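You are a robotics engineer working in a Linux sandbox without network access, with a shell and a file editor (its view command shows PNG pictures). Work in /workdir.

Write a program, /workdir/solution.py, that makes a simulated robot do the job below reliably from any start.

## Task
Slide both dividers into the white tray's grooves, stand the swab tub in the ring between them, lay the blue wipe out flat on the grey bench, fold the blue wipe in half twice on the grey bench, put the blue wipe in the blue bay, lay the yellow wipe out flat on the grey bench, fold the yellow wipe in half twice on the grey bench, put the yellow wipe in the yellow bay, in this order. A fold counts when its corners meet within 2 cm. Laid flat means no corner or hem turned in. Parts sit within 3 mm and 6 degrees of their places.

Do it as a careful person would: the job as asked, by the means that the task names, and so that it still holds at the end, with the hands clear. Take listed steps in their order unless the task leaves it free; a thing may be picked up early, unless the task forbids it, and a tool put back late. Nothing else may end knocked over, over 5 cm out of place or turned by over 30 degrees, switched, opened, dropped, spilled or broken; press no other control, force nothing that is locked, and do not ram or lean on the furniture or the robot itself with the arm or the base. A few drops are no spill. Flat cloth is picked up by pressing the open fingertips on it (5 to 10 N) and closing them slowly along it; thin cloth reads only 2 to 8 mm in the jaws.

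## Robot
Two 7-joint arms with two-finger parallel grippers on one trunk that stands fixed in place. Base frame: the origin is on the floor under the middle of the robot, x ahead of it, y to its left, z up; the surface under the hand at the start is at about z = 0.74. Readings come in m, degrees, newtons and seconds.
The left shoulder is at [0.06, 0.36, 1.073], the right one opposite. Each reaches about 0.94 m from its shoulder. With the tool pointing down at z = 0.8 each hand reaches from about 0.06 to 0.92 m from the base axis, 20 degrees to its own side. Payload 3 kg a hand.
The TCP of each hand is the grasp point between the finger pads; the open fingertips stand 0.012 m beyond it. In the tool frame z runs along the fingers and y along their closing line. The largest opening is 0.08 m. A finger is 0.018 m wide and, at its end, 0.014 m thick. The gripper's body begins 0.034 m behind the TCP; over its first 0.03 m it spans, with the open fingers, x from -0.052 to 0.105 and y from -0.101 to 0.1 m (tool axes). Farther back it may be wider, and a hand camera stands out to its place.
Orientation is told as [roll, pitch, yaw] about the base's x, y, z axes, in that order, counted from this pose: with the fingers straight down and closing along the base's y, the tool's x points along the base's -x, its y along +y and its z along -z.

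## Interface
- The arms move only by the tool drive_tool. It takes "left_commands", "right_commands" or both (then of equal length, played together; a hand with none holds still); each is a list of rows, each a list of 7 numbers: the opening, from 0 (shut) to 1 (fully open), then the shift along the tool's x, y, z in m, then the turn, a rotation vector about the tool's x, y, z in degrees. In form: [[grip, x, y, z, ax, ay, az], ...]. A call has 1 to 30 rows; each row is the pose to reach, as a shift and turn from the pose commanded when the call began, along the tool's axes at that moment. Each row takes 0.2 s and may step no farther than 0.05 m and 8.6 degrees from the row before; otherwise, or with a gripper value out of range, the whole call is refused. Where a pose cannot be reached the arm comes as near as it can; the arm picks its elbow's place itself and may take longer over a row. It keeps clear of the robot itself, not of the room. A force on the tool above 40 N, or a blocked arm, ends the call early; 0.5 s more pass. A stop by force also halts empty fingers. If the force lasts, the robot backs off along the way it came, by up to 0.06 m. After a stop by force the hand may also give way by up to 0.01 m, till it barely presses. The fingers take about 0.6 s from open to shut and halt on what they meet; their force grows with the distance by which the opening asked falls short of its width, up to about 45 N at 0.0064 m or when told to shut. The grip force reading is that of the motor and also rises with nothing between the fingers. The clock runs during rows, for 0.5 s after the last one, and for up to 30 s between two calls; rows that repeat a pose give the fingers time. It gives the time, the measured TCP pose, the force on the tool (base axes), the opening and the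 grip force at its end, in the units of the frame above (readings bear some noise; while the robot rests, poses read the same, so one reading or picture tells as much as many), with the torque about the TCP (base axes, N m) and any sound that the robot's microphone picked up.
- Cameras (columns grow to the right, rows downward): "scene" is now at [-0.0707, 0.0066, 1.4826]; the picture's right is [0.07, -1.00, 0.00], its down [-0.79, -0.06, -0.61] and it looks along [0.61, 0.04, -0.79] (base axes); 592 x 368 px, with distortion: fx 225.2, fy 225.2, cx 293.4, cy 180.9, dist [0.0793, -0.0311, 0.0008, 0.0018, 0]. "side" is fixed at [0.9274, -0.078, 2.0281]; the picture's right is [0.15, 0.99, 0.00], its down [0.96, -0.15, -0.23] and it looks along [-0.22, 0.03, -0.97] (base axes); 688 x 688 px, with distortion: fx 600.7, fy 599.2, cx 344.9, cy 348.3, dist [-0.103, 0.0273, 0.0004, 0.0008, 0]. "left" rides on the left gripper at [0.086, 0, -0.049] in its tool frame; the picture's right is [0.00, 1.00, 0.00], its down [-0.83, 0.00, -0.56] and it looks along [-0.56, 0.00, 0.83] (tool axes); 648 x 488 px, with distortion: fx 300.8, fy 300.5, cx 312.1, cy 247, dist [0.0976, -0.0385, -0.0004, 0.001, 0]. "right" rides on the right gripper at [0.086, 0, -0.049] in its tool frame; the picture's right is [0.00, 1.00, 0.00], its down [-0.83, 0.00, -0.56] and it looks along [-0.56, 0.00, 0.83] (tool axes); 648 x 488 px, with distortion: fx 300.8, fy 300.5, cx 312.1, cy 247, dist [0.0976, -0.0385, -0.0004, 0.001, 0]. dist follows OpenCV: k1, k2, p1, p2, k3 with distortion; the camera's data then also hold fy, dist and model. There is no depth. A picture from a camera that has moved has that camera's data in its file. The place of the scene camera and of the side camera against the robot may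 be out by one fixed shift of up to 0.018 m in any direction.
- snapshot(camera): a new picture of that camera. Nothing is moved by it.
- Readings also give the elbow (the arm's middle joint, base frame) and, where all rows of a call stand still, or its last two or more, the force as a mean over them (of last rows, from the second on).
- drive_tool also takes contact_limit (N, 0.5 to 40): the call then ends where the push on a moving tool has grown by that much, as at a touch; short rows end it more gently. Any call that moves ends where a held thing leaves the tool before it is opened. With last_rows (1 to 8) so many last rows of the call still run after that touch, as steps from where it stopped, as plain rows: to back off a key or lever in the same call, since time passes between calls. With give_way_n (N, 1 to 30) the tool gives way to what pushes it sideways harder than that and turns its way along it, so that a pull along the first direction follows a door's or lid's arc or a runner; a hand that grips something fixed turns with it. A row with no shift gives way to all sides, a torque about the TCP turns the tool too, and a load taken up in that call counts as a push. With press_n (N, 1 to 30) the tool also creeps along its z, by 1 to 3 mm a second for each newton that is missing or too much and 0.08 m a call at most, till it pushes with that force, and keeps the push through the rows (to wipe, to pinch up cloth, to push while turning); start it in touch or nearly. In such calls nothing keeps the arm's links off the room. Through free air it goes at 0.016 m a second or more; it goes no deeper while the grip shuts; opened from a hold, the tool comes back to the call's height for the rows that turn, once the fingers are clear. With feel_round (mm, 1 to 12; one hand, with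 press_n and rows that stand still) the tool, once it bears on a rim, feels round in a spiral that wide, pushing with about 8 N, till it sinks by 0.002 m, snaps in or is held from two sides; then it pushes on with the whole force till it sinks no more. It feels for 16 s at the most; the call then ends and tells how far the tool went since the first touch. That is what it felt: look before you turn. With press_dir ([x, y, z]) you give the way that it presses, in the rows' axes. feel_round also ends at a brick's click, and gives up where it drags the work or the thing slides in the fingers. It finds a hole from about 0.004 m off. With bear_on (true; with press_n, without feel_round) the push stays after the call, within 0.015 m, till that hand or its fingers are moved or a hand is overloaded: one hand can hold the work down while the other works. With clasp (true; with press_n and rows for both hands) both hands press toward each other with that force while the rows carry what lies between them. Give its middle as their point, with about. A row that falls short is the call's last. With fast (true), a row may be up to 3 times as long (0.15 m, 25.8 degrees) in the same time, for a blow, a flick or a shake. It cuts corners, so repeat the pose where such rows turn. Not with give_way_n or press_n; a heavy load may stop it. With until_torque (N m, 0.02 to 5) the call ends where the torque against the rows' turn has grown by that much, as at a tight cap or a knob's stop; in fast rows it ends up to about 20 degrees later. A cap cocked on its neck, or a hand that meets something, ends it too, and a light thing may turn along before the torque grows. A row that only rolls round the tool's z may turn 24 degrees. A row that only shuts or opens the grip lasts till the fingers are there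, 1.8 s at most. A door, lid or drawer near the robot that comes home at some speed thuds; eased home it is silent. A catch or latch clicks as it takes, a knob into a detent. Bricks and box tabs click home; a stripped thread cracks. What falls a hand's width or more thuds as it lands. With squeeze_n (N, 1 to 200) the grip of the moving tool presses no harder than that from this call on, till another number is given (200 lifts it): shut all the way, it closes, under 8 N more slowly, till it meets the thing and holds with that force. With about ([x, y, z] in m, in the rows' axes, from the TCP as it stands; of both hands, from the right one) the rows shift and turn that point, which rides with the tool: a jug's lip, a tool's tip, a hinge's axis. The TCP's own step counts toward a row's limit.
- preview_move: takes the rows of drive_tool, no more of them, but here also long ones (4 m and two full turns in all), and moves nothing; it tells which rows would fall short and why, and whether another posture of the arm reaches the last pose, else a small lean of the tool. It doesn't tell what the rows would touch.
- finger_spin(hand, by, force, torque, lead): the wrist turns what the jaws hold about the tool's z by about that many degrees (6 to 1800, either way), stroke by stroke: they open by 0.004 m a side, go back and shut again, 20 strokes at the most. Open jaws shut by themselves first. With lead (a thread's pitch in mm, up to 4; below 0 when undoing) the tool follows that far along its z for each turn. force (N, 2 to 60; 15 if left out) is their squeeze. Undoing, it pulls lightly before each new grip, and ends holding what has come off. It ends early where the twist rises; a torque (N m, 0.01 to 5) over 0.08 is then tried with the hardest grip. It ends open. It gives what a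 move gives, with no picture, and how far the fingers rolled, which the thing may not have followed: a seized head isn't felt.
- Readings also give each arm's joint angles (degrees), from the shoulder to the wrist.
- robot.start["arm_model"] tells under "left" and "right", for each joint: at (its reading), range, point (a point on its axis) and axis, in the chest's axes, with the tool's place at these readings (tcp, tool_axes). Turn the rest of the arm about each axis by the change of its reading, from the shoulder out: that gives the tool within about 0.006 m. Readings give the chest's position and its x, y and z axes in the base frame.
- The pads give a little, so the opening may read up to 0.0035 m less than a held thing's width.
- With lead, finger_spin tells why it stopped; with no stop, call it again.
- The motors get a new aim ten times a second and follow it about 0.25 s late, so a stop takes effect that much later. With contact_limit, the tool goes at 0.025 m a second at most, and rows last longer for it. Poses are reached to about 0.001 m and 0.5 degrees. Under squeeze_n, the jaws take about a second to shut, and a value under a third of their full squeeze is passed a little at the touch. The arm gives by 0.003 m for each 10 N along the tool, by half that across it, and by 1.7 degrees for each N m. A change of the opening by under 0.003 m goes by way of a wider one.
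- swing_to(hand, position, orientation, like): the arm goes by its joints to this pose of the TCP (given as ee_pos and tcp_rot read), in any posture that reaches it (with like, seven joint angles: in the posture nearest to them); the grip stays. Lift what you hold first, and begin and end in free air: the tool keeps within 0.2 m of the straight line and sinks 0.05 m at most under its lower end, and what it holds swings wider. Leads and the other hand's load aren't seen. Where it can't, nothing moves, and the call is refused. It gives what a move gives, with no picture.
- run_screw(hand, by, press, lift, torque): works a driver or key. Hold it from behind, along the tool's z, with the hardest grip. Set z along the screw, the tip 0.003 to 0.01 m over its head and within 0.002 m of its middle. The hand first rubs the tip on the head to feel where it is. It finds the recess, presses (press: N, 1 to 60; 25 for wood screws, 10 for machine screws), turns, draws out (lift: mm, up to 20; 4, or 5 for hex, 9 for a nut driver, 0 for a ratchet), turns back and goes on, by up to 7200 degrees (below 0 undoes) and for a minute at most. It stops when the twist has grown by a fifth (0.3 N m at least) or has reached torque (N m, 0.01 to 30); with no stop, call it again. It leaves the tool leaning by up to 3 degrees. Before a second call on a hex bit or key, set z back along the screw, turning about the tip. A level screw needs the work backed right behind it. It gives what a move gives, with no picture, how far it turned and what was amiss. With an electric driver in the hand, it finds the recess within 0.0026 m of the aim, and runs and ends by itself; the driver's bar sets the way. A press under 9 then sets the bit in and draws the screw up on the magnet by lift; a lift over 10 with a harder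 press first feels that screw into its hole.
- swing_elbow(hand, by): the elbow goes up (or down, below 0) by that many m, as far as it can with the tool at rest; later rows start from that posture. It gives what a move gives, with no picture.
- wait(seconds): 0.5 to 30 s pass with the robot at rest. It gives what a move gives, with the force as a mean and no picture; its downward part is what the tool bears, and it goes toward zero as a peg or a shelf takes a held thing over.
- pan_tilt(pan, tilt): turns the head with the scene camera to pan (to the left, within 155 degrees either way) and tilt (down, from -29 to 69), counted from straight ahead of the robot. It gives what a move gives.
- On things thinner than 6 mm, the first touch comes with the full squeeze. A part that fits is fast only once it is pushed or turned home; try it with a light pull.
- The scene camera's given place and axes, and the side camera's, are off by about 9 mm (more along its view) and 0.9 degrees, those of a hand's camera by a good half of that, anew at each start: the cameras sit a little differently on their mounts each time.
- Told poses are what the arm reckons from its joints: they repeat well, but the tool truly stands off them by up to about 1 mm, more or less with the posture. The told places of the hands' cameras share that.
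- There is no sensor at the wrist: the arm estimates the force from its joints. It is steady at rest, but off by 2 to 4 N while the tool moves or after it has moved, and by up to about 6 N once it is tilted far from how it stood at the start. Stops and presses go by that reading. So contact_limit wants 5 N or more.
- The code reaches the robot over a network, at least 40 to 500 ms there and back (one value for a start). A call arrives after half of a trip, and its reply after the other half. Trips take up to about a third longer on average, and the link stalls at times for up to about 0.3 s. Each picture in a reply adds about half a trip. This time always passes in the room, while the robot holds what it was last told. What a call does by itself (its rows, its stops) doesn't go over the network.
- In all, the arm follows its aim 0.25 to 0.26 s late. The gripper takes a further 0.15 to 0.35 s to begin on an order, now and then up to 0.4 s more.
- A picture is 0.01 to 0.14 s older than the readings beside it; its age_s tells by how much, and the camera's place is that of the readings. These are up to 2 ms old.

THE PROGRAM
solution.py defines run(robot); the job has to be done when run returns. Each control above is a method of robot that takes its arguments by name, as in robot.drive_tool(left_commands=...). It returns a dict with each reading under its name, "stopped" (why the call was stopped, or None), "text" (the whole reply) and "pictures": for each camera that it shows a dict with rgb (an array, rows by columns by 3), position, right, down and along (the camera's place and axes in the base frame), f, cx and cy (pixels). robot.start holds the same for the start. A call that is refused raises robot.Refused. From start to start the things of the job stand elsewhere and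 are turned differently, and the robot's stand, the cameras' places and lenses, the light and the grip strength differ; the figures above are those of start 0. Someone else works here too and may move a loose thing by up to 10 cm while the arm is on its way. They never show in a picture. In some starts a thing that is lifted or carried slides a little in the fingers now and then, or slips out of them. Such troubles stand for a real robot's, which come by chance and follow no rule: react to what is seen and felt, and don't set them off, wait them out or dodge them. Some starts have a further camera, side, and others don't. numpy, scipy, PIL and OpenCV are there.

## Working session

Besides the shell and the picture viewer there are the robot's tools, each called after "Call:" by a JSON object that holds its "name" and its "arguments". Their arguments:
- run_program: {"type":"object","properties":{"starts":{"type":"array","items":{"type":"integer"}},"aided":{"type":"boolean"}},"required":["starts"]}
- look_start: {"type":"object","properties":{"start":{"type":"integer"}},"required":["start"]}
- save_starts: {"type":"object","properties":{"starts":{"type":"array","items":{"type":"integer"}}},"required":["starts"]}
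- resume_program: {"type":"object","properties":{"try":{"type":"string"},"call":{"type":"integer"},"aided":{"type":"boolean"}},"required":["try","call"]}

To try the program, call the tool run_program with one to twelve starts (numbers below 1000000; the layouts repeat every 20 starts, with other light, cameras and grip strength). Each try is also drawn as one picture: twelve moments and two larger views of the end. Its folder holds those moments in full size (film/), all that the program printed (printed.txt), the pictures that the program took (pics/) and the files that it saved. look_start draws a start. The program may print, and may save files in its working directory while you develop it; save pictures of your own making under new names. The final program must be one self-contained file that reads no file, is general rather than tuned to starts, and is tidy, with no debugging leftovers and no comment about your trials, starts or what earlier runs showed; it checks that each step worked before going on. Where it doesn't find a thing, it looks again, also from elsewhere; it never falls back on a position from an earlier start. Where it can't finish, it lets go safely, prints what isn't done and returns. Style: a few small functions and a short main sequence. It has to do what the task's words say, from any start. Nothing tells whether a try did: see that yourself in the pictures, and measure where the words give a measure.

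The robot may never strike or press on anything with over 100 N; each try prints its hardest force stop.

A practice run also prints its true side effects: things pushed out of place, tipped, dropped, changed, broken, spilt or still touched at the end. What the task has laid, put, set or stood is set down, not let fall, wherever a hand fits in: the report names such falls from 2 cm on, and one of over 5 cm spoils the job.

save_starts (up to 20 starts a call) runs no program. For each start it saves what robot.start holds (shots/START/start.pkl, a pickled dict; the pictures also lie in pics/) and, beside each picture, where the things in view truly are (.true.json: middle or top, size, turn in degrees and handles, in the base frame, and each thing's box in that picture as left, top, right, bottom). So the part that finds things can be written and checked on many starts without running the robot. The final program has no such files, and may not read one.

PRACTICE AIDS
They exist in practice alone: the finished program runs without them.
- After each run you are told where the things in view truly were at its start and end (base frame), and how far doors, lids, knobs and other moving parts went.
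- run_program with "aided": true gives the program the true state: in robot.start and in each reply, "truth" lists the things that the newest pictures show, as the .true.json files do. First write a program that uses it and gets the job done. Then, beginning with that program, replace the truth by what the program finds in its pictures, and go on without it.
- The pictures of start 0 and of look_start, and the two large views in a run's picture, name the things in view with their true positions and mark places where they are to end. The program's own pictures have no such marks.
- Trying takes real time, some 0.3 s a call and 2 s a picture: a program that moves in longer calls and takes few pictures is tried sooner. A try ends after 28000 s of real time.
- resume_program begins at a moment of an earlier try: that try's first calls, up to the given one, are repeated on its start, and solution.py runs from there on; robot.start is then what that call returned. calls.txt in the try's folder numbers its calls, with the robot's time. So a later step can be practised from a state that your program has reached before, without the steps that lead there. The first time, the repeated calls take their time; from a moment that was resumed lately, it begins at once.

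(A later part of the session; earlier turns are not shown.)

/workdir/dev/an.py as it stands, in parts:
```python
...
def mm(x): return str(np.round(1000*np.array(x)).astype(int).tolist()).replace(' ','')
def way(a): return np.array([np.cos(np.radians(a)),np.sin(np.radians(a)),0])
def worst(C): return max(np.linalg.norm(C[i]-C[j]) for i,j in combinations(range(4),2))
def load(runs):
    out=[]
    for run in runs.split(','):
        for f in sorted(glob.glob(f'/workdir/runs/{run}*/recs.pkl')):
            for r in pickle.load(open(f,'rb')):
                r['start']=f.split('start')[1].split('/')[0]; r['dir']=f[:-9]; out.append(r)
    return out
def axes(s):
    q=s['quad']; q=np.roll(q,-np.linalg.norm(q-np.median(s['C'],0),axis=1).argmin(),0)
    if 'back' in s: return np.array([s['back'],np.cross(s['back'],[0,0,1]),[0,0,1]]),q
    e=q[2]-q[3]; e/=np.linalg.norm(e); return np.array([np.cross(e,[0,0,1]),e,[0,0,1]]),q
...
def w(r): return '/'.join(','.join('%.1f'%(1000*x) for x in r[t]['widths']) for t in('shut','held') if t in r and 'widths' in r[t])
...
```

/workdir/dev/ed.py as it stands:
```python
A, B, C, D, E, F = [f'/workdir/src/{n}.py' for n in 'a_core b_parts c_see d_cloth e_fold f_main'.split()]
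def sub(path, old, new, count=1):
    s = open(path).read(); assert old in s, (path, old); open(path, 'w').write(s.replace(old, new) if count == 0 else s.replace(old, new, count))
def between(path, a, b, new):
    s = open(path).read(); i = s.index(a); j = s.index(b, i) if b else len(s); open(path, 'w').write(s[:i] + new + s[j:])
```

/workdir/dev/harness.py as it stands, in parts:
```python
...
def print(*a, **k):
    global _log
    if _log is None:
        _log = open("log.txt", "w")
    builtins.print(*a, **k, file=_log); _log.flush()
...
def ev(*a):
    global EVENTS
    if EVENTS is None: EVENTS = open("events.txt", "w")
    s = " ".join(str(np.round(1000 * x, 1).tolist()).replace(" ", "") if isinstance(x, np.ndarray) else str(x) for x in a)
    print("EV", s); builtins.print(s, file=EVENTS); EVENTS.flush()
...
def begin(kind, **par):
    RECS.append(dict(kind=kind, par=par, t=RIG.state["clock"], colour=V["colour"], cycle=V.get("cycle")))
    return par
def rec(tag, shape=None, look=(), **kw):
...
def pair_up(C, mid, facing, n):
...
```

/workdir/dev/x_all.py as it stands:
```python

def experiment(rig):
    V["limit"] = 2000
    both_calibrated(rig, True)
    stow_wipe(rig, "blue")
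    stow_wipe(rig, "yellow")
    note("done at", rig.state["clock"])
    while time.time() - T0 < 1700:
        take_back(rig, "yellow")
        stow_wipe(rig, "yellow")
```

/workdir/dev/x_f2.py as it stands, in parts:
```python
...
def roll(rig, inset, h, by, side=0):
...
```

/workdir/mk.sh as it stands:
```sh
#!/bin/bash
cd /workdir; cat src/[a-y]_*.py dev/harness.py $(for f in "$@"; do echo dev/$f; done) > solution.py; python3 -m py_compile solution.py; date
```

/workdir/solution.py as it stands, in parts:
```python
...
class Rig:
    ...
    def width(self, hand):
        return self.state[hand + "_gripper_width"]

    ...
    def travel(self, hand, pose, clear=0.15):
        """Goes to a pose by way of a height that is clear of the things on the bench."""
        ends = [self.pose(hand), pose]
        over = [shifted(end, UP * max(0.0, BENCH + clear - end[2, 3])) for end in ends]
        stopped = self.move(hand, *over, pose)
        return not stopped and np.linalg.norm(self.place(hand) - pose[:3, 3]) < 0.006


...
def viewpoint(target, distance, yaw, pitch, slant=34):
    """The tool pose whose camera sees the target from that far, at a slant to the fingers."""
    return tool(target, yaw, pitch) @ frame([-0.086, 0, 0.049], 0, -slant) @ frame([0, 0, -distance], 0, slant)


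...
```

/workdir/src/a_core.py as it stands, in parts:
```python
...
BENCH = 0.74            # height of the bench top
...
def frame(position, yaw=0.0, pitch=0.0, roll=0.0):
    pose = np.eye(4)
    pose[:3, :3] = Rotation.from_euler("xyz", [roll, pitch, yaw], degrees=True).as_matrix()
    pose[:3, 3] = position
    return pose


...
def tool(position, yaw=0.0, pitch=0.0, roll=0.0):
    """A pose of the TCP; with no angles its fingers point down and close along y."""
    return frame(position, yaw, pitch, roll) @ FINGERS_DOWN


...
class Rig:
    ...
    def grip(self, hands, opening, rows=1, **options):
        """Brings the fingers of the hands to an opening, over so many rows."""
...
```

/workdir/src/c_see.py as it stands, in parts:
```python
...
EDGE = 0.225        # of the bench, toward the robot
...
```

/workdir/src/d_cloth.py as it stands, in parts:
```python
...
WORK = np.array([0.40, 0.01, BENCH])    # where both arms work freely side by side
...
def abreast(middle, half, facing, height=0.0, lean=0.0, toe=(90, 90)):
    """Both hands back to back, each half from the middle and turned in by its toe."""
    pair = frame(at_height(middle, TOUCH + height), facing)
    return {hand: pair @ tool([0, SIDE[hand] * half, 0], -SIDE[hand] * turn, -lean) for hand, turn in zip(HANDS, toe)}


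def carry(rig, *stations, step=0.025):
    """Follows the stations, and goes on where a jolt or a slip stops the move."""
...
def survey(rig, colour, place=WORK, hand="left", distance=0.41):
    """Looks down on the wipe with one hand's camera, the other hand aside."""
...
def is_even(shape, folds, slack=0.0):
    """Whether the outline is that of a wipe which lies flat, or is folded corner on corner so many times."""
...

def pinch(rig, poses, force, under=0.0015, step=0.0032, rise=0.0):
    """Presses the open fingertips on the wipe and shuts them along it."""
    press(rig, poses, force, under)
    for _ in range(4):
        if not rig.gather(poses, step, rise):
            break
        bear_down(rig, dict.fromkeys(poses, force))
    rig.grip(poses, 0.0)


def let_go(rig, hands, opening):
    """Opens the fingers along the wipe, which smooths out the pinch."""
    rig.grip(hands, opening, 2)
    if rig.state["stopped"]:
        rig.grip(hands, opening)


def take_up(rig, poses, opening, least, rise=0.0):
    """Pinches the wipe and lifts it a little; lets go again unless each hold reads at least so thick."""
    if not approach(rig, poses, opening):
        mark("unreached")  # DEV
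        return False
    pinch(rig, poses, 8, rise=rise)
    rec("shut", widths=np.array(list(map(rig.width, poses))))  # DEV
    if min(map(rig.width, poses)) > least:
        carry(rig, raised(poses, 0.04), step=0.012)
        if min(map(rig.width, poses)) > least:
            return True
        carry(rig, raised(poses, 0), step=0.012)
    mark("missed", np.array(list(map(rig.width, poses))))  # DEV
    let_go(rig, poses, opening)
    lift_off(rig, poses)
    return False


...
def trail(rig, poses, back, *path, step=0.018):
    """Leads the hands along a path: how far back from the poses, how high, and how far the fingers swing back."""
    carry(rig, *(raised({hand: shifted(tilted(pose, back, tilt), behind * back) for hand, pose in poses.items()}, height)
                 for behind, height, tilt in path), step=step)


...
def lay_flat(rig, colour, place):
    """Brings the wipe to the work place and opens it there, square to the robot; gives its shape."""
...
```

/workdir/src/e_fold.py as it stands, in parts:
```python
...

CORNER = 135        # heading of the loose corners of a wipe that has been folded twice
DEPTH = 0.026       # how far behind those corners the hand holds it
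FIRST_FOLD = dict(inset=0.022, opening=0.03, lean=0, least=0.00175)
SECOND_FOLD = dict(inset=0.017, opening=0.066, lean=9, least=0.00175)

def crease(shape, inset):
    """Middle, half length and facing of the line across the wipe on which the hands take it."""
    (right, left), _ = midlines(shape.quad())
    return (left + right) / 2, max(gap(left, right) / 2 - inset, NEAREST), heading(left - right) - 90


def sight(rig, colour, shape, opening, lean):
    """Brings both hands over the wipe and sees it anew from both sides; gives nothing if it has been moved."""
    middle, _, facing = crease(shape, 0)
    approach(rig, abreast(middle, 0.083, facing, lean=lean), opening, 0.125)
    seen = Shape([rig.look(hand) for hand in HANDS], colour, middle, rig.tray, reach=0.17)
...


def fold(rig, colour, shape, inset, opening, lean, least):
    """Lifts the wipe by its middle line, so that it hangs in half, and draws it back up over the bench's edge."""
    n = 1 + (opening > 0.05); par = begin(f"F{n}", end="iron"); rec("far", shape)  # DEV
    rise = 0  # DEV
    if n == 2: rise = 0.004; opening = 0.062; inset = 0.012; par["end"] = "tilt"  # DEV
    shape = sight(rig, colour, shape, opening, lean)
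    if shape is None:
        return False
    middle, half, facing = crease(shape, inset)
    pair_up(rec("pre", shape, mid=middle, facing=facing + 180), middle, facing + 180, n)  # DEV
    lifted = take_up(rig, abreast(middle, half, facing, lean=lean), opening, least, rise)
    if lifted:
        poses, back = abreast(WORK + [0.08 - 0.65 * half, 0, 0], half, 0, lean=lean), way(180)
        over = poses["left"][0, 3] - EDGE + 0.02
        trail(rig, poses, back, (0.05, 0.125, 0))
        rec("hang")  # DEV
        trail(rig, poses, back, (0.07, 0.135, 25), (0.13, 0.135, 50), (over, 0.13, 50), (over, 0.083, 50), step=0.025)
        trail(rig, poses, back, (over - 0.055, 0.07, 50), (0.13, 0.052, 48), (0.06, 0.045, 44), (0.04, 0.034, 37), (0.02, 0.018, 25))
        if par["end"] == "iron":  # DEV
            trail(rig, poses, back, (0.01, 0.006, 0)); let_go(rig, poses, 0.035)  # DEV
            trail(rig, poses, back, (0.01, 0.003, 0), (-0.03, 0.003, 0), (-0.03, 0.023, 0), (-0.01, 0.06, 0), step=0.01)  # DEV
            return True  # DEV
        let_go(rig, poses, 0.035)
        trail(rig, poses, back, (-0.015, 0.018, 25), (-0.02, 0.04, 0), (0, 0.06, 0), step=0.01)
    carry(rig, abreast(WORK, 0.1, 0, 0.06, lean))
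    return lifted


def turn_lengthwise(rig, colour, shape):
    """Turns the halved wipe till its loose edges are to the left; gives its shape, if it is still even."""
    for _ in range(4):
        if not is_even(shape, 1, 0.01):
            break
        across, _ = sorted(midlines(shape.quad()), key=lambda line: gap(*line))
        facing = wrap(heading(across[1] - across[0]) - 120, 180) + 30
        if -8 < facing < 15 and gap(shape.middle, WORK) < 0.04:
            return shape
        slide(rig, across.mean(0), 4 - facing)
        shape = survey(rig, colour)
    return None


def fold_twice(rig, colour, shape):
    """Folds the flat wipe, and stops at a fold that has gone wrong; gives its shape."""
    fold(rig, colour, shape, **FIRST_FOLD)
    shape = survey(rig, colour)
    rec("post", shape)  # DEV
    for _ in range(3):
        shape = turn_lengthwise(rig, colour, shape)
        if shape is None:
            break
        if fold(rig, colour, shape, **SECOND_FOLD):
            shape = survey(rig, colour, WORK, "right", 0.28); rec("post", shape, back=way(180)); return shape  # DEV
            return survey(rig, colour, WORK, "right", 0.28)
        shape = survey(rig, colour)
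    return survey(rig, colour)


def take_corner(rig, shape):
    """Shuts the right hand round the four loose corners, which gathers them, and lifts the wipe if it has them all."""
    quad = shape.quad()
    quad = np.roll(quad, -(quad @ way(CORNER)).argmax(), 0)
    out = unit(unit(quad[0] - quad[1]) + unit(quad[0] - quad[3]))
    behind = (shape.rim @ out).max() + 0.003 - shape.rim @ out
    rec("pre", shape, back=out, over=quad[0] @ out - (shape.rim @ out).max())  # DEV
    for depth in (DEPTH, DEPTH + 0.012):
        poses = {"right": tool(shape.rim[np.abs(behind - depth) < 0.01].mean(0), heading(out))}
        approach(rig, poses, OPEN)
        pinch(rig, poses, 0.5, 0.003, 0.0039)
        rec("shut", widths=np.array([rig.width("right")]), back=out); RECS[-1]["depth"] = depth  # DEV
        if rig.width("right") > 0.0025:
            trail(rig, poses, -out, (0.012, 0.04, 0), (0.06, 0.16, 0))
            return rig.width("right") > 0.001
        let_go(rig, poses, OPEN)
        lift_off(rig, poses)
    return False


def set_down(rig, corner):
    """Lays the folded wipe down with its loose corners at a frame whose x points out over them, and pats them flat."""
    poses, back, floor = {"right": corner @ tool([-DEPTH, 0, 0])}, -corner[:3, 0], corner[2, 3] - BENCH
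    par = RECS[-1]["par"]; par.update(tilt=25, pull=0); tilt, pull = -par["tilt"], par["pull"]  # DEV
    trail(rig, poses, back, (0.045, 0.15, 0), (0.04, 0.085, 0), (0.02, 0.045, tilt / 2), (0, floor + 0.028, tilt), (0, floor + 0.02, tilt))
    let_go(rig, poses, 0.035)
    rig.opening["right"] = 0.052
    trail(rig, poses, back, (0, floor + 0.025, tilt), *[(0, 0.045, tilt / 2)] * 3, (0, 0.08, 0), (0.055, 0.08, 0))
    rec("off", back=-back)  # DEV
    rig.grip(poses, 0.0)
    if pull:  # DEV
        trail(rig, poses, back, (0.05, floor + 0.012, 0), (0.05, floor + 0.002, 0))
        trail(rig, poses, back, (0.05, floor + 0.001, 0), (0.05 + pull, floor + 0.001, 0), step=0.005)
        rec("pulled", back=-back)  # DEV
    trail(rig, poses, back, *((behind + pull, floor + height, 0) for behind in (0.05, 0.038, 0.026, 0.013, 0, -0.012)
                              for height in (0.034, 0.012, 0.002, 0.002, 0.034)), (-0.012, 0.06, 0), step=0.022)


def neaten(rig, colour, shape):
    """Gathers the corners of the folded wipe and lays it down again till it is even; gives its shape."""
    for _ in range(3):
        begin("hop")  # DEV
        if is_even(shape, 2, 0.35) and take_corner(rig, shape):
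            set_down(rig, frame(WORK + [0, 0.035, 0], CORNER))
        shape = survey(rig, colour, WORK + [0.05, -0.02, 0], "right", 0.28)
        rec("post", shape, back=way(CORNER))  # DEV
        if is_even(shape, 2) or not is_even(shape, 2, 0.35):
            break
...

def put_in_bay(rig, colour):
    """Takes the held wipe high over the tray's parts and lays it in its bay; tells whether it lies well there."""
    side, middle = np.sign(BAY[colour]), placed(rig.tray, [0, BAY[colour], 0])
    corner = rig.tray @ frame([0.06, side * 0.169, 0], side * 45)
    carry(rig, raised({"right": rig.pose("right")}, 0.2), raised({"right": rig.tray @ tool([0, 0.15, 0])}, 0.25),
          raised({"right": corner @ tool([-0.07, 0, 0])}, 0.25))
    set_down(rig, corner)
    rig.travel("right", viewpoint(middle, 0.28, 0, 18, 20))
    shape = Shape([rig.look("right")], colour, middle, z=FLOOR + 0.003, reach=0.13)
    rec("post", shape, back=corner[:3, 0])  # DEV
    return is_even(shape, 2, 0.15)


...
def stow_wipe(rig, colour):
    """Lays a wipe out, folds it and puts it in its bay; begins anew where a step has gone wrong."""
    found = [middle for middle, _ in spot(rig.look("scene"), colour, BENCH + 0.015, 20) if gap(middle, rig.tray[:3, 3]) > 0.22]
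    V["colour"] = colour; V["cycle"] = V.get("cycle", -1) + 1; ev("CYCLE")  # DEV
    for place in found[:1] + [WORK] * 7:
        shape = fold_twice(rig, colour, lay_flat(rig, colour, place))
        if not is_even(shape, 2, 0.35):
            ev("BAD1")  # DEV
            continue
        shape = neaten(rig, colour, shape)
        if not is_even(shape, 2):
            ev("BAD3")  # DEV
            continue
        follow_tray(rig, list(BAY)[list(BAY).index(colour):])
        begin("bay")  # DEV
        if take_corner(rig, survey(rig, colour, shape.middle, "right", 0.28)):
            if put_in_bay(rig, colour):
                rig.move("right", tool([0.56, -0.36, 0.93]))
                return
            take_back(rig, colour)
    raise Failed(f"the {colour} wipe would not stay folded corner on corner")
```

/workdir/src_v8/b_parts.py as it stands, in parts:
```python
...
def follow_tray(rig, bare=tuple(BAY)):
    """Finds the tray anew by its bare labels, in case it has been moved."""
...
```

```bash
cd /workdir; cp -r src src_v9; cd dev; PYTHONPATH=. python3 - <<'EOF'
from ed import *
between(E, 'FIRST_FOLD = dict', 'def crease', '\n\n')
between(E, 'def fold(rig', 'def turn_lengthwise', '''def fold(rig, colour, shape, inset, opening, lean=0, **style):
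    """Lifts the wipe by its middle line, so that it hangs in half, draws it back up over the bench's edge and
    lowers it; gives the poses over which the hands then hold it, or nothing if they did not get hold of it."""
    n = 1 + (opening > 0.05); begin(f"F{n}", op=opening, **style); rec("far", shape)  # DEV
    shape = sight(rig, colour, shape, opening, lean)
    if shape is None:
        return None
    middle, half, facing = crease(shape, inset)
    pair_up(rec("pre", shape, mid=middle, facing=facing + 180), middle, facing + 180, n)  # DEV
    if not take_up(rig, abreast(middle, half, facing, lean=lean), opening, 0.00175, **style):
        carry(rig, abreast(WORK, 0.1, 0, 0.06, lean))
        return None
    poses = abreast(WORK + [0.08 - 0.65 * half, 0, 0], half, 0, lean=lean)
    over = poses["left"][0, 3] - EDGE + 0.02
    trail(rig, poses, BACK, (0.05, 0.125, 0))
    rec("hang")  # DEV
    trail(rig, poses, BACK, (0.07, 0.135, 25), (0.13, 0.135, 50), (over, 0.13, 50), (over, 0.083, 50), step=0.025)
    trail(rig, poses, BACK, (over - 0.055, 0.07, 50), (0.13, 0.052, 48), (0.06, 0.045, 44), (0.04, 0.034, 37), (0.02, 0.018, 25))
    return poses


def halve(rig, colour, place):
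    """Lays the wipe flat, folds it in half and runs the fingers over the crease; gives its shape."""
    for opening in (0.03, 0.035, 0.035, 0.04):
        poses = fold(rig, colour, lay_flat(rig, colour, place), 0.022, opening)
        if poses:
            trail(rig, poses, BACK, (0.01, 0.006, 0))
            let_go(rig, poses, 0.035)
            trail(rig, poses, BACK, (0.01, 0.003, 0), (-0.03, 0.003, 0), (-0.03, 0.023, 0), (-0.01, 0.06, 0), step=0.01)
            break
        place = WORK
    shape = survey(rig, colour); rec("post", shape); return shape  # DEV
    return survey(rig, colour)


''')
between(E, 'def fold_twice', 'def take_corner', '''def quarter(rig, colour, shape):
    """Folds the halved wipe in half again, unless the first fold has gone wrong; gives its shape."""
    for _ in range(3):
        shape = turn_lengthwise(rig, colour, shape)
        if shape is None:
            break
        poses = fold(rig, colour, shape, 0.012, 0.063, 9, force=6, rise=0.004)
        if poses:
            let_go(rig, poses, 0.035)
            trail(rig, poses, BACK, (-0.015, 0.018, 25), (-0.02, 0.04, 0), (0, 0.06, 0), step=0.01)
            carry(rig, abreast(WORK, 0.1, 0, 0.06, 9))
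            shape = survey(rig, colour, WORK, "right", 0.28); rec("post", shape, back=way(180)); return shape  # DEV
            return survey(rig, colour, WORK, "right", 0.28)
        shape = survey(rig, colour)
    return survey(rig, colour)


''')
sub(E, 'CORNER = 135 ', 'BACK = way(180)\nCORNER = 135 ')
between(E, 'def set_down', 'def put_in_bay', '''def set_down(rig, corner):
    """Lays the folded wipe down with its loose corners at a frame whose x points out over them, and pats them flat."""
    poses, back, floor = {"right": corner @ tool([-DEPTH, 0, 0])}, -corner[:3, 0], corner[2, 3] - BENCH
    trail(rig, poses, back, (0.045, 0.15, 0), (0.04, 0.085, 0), (0.02, 0.045, -12.5), (0, floor + 0.028, -25), (0, floor + 0.02, -25))
    let_go(rig, poses, 0.035)
    rig.opening["right"] = 0.052
    trail(rig, poses, back, (0, floor + 0.025, -25), *[(0, 0.045, -12.5)] * 3, (0, 0.08, 0), (0.055, 0.08, 0))
    rec("off", back=-back)  # DEV
    rig.grip(poses, 0.0)
    trail(rig, poses, back, *((behind, floor + height, 0) for behind in (0.05, 0.038, 0.026, 0.013, 0, -0.012)
                              for height in (0.034, 0.012, 0.002, 0.002, 0.034)), (-0.012, 0.06, 0), step=0.022)


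def neaten(rig, colour, shape):
    """Gathers the corners of the folded wipe and lays it down again while it is a little uneven; gives its shape."""
    for _ in range(3):
        if is_even(shape, 2) or not is_even(shape, 2, 0.15):
            break
        begin("hop")  # DEV
        if take_corner(rig, shape):
            set_down(rig, frame(WORK + [0, 0.035, 0], CORNER))
        shape = survey(rig, colour, WORK + [0.05, -0.02, 0], "right", 0.28)
        rec("post", shape, back=way(CORNER))  # DEV
    return shape


''')
between(E, '    for place in found[:1]', '        follow_tray(rig, list', '''    for place in found[:1] + [WORK] * 7:
        shape = neaten(rig, colour, quarter(rig, colour, halve(rig, colour, place)))
        if not is_even(shape, 2):
            ev("BAD3")  # DEV
            continue
''')
sub(D, 'def pinch(rig, poses, force, under', 'def pinch(rig, poses, force=8, under')
sub(D, 'def take_up(rig, poses, opening, least, rise=0.0):', 'def take_up(rig, poses, opening, least, **style):')
sub(D, 'pinch(rig, poses, 8, rise=rise)', 'pinch(rig, poses, **style)')
EOF
cd ..; sed -n '/^def put_in_bay/,$p' src/e_fold.py; cd dev; python3 an.py 052,053,054,055,056 bay | cut -c1-200
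```

```text
def put_in_bay(rig, colour):
    """Takes the held wipe high over the tray's parts and lays it in its bay; tells whether it lies well there."""
    side, middle = np.sign(BAY[colour]), placed(rig.tray, [0, BAY[colour], 0])
    corner = rig.tray @ frame([0.06, side * 0.169, 0], side * 45)
    carry(rig, raised({"right": rig.pose("right")}, 0.2), raised({"right": rig.tray @ tool([0, 0.15, 0])}, 0.25),
          raised({"right": corner @ tool([-0.07, 0, 0])}, 0.25))
    set_down(rig, corner)
    rig.travel("right", viewpoint(middle, 0.28, 0, 18, 20))
    shape = Shape([rig.look("right")], colour, middle, z=FLOOR + 0.003, reach=0.13)
    rec("post", shape, back=corner[:3, 0])  # DEV
    return is_even(shape, 2, 0.15)


def take_back(rig, colour):
    """Brings a wipe that lies badly in its bay back to the work place."""
    for yaw in (0, 90, 45):
        poses = {"right": rig.tray @ tool([0, BAY[colour], 0], yaw)}
        rig.opening["right"] = 0.06
        rig.travel("right", raised(poses, 0.06)["right"])
        pinch(rig, poses, 8, -0.005)
        if rig.width("right") > 0.001:
            lift_off(rig, poses, 0.33)
            trail(rig, {"right": tool(WORK, 90)}, way(0), (0.1, 0.3, 0), (0.04, 0.1, 0), (-0.04, 0.006, 0), step=0.025)
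            let_go(rig, poses, 0.05)
            lift_off(rig, poses, 0.06)
            mark("back")  # DEV
            return
        lift_off(rig, poses, 0.14)


def stow_wipe(rig, colour):
    """Lays a wipe out, folds it and puts it in its bay; begins anew where a step has gone wrong."""
    found = [middle for middle, _ in spot(rig.look("scene"), colour, BENCH + 0.015, 20) if gap(middle, rig.tray[:3, 3]) > 0.22]
    V["colour"] = colour; V["cycle"] = V.get("cycle", -1) + 1; ev("CYCLE")  # DEV
    for place in found[:1] + [WORK] * 7:
        shape = neaten(rig, colour, quarter(rig, colour, halve(rig, colour, place)))
        if not is_even(shape, 2):
            ev("BAD3")  # DEV
            continue
        follow_tray(rig, list(BAY)[list(BAY).index(colour):])
        begin("bay")  # DEV
        if take_corner(rig, survey(rig, colour, shape.middle, "right", 0.28)):
            if put_in_bay(rig, colour):
                rig.move("right", tool([0.56, -0.36, 0.93]))
                return
            take_back(rig, colour)
    raise Failed(f"the {colour} wipe would not stay folded corner on corner")
== bay
```

```bash
cd /workdir/dev; ls ../runs | cut -d_ -f1 | uniq -c | tr '\n' ' '; echo; python3 - <<'EOF'
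from an import *
import collections
runs=sorted(set(f.split('/')[-2][:3] for f in glob.glob('/workdir/runs/*/recs.pkl')))
for r in runs:
    R=load(r); print(r, dict(collections.Counter(x['kind'] for x in R)))
EOF
df -h /workdir | tail -1
```

```text
      1 002       4 003       4 004       1 005       6 006       1 007       1 008       1 009       6 010       5 011       5 012       2 013       4 014       4 015      12 016       6 017      12 018      10 019       1 020       1 021       1 022       1 023      12 024       1 025       1 026       1 027       1 028       1 029       1 030       1 031      12 032      12 033      12 034       1 035       1 036      12 037       1 038       1 039       1 040       1 041      12 042       1 043       1 044      12 045       1 046      12 047      12 048      12 049      12 050      12 051      12 052      12 053      12 054       1 055       1 056       1 057       1 058      12 059      12 060 
033 {'flat': 12, 'F1': 12, 'F2': 8, 'hop': 12, 'F2c': 3}
034 {'flat': 30, 'F1': 22, 'F2': 15, 'dab': 15, 'comb': 24, 'hop': 23}
035 {'F2': 1, 'bay': 1}
036 {'F2': 1}
037 {'flat': 20, 'F1': 19, 'F2': 19, 'hop': 12, 'bay': 33}
038 {'F2': 1}
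039 {'F2': 1}
040 {'around': 1}
041 {'bay': 1}
042 {'flat': 24, 'F1': 24, 'F2': 24, 'tidy': 24, 'bay': 24}
043 {'hop': 3}
044 {'hop': 2}
045 {'flat': 23, 'F1': 23, 'F2': 23, 'hop': 22, 'bay': 22}
047 {'flat': 36, 'F1': 30, 'F2': 28, 'hop': 33, 'bay': 21}
048 {'hang': 206}
049 {'F1': 31, 'F2': 26, 'hop': 35, 'bay': 23}
050 {'F1': 18, 'F2': 13, 'hop': 125, 'two': 18}
051 {'F1': 24, 'P': 137, 'two': 2}
052 {'F1': 24, 'F2': 22, 'hop': 16, 'two': 3}
053 {'F1': 25, 'F2': 23, 'hop': 16, 'two': 4}
054 {'F1': 26, 'F2': 23, 'hop': 12, 'two': 5}
058 {'F1': 1}
059 {'F1': 22, 'F2': 22, 'hop': 11, 'two': 12}
060 {'F1': 24, 'P': 72, 'two': 1}
/dev/vda        252G   11G   71G  14% /
```

```bash
cd /workdir/dev; cat > t21.py <<'EOF'
from an import *
import cv2
def feat(s):
    q=axes(s)[1]; sides=np.linalg.norm(q-np.roll(q,-1,0),axis=1)
    d=[cv2.pointPolygonTest(np.float32(q[:,:2]),tuple(map(float,p)),True) for p in s['rim'][::2]]
    blunt=np.linalg.norm(q[:,None,:2]-s['rim'],axis=2).min(1)
    return f"{mm(sides)} i{mm(max(d))} o{mm(-min(d))} b{mm(blunt)} sh{s['share']*4:.2f}"
R=load(sys.argv[1])
rows=[]
for r in R:
    if r['kind']==sys.argv[2] and 'post' in r and 'C' in r['post'] and 'pre' in r and 'C' in r['pre']:
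        rows.append((worst(r['post']['C']),f"{r['dir'][14:17]}.{r['start']}{r['colour'][0]} w{w(r)} W{mm(worst(r['pre']['C']))}->{mm(worst(r['post']['C']))} top{mm(r['post']['top']-.74)} {feat(r['post']) if 'quad' in r['post'] else ''}"))
for _,l in sorted(rows): print(l)
EOF
python3 t21.py 047,049 bay
```

```text
047.124y w6.8/6.8 W11->8 top16 [124,123,134,122] i7 o3 b[1,1,10,5] sh1.06
049.156b w6.3/6.3 W7->9 top21 [119,118,127,121] i3 o2 b[1,4,5,2] sh0.99
049.162y w1.6,2.3/6.9 W9->9 top27 [133,132,120,139] i9 o2 b[9,1,6,3] sh1.15
049.124y w7.2,2.0/6.4 W11->9 top16 [125,123,126,122] i3 o2 b[0,4,3,2] sh1.04
049.154y w4.9/4.9 W17->11 top23 [130,126,123,131] i4 o3 b[4,6,3,2] sh1.10
049.154b w6.3/5.9 W12->11 top17 [124,126,129,126] i3 o2 b[1,4,5,3] sh1.07
049.154y w2.1,2.1/5.9 W10->11 top21 [124,138,140,122] i11 o2 b[1,1,13,3] sh1.14
049.135y w2.2,2.2/5.4 W12->12 top22 [123,131,130,119] i9 o3 b[2,3,12,1] sh1.05
049.157y w2.3,2.3/6.1 W14->12 top21 [129,126,126,129] i4 o1 b[6,1,2,3] sh1.09
047.153b w5.5/5.5 W21->12 top23 [131,125,135,123] i8 o2 b[0,11,3,6] sh1.10
049.156y w2.9,2.3/6.3 W9->12 top22 [125,120,125,122] i3 o2 b[3,3,2,5] sh1.02
049.126y w2.4,2.4/6.1 W11->12 top18 [130,123,126,128] i6 o1 b[8,4,4,3] sh1.08
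047.128y w6.2/6.2 W11->13 top20 [131,130,126,127] i7 o4 b[0,8,2,5] sh1.11
049.140b w4.7/4.7 W12->13 top25 [123,130,128,119] i9 o3 b[4,3,12,1] sh1.05
047.124b w6.4/6.0 W14->13 top19 [131,137,122,119] i9 o5 b[1,10,11,1] sh1.08
049.135b w6.1/6.1 W14->14 top18 [121,132,130,126] i5 o2 b[1,3,7,4] sh1.09
047.153b w6.4/6.4 W13->14 top20 [125,135,121,135] i7 o4 b[1,6,4,4] sh1.11
049.129b w6.1/6.1 W13->14 top25 [122,125,127,126] i3 o3 b[2,1,5,5] sh1.06
047.125b w5.3/5.3 W13->15 top20 [130,134,123,121] i8 o4 b[1,10,9,1] sh1.08
049.158b w6.7/6.5 W8->15 top23 [122,118,124,122] i6 o2 b[3,6,8,2] sh0.99
047.123y w4.3/4.3 W18->15 top19 [117,139,136,121] i13 o4 b[2,3,18,2] sh1.09
047.131y w6.0/6.0 W17->15 top18 [134,130,124,122] i8 o2 b[2,11,2,1] sh1.09
049.125y w2.4,1.9/6.1 W13->15 top21 [125,128,127,129] i3 o2 b[2,4,5,3] sh1.09
049.162b w6.2/6.0 W17->16 top17 [126,130,123,121] i7 o3 b[6,2,10,0] sh1.05
049.159b w6.2/6.2 W18->16 top27 [127,126,122,121] i10 o3 b[1,12,3,4] sh1.03
047.134b w5.3/5.3 W13->16 top25 [124,124,124,128] i3 o2 b[5,4,4,2] sh1.05
047.134y w6.9/6.9 W15->16 top19 [125,129,136,142] i17 o6 b[3,6,3,19] sh1.16
047.127b w4.7/4.7 W20->17 top22 [126,125,134,128] i8 o4 b[1,10,2,5] sh1.10
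047.128b w6.2/6.2 W21->17 top25 [123,123,143,124] i5 o5 b[1,4,7,8] sh1.10
047.126b w6.1/6.1 W25->17 top21 [113,122,150,139] i16 o5 b[2,3,7,21] sh1.12
049.125b w5.3/5.3 W12->18 top18 [130,137,124,131] i7 o2 b[6,3,8,3] sh1.14
047.127b w5.5/5.5 W17->18 top27 [121,130,133,136] i16 o2 b[2,5,2,19] sh1.12
049.126b w4.8/4.8 W23->19 top20 [132,127,129,130] i8 o1 b[9,3,9,2] sh1.12
047.123b w6.8/6.5 W12->19 top39 [162,150,115,121] i27 o10 b[5,35,2,1] sh1.18
049.157b w6.5/6.5 W7->20 top36 [118,116,128,119] i3 o2 b[0,2,2,6] sh0.97
047.131b w5.6/5.6 W20->21 top27 [138,129,136,129] i20 o4 b[7,14,3,21] sh1.15
049.124b w6.8/6.8 W19->21 top17 [127,120,122,130] i3 o2 b[3,5,2,5] sh1.05
049.162y w7.1/6.9 W25->22 top26 [128,120,124,130] i10 o3 b[6,2,1,11] sh1.06
047.135b w6.1/6.1 W13->24 top33 [139,138,116,134] i17 o5 b[8,22,3,2] sh1.14
047.153y w6.9/6.7 W10->25 top27 [137,147,134,136] i23 o8 b[2,28,4,18] sh1.24
047.125y w6.1/6.1 W9->27 top23 [132,122,136,118] i4 o3 b[1,5,4,5] sh1.08
047.127y w6.2/6.2 W23->32 top22 [131,132,131,128] i12 o3 b[0,16,2,9] sh1.13
049.158y w2.2,2.2/7.0 W40->35 top24 [126,129,125,123] i9 o3 b[1,8,2,10] sh1.05
047.123y w5.0/4.7 W39->40 top24 [134,125,119,126] i9 o5 b[13,8,4,0] sh1.07
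```

```bash
cd /workdir/dev; PYTHONPATH=. python3 - <<'EOF'
from ed import *
sub(E, '''    set_down(rig, corner)
    rig.travel("right", viewpoint(middle''', '''    if rig.width("right") < 0.001:
        return False
    set_down(rig, corner)
    rig.travel("right", viewpoint(middle''')
EOF
cd ..; sed -i 's/V\["limit"\] = 2000/V["limit"] = 2300/; s/T0 < 1700/T0 < 1500/' dev/x_all.py; ./mk.sh x_all.py; python3 -m pyflakes solution.py
```

```text
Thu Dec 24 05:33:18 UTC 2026
python3.13: No module named pyflakes
```

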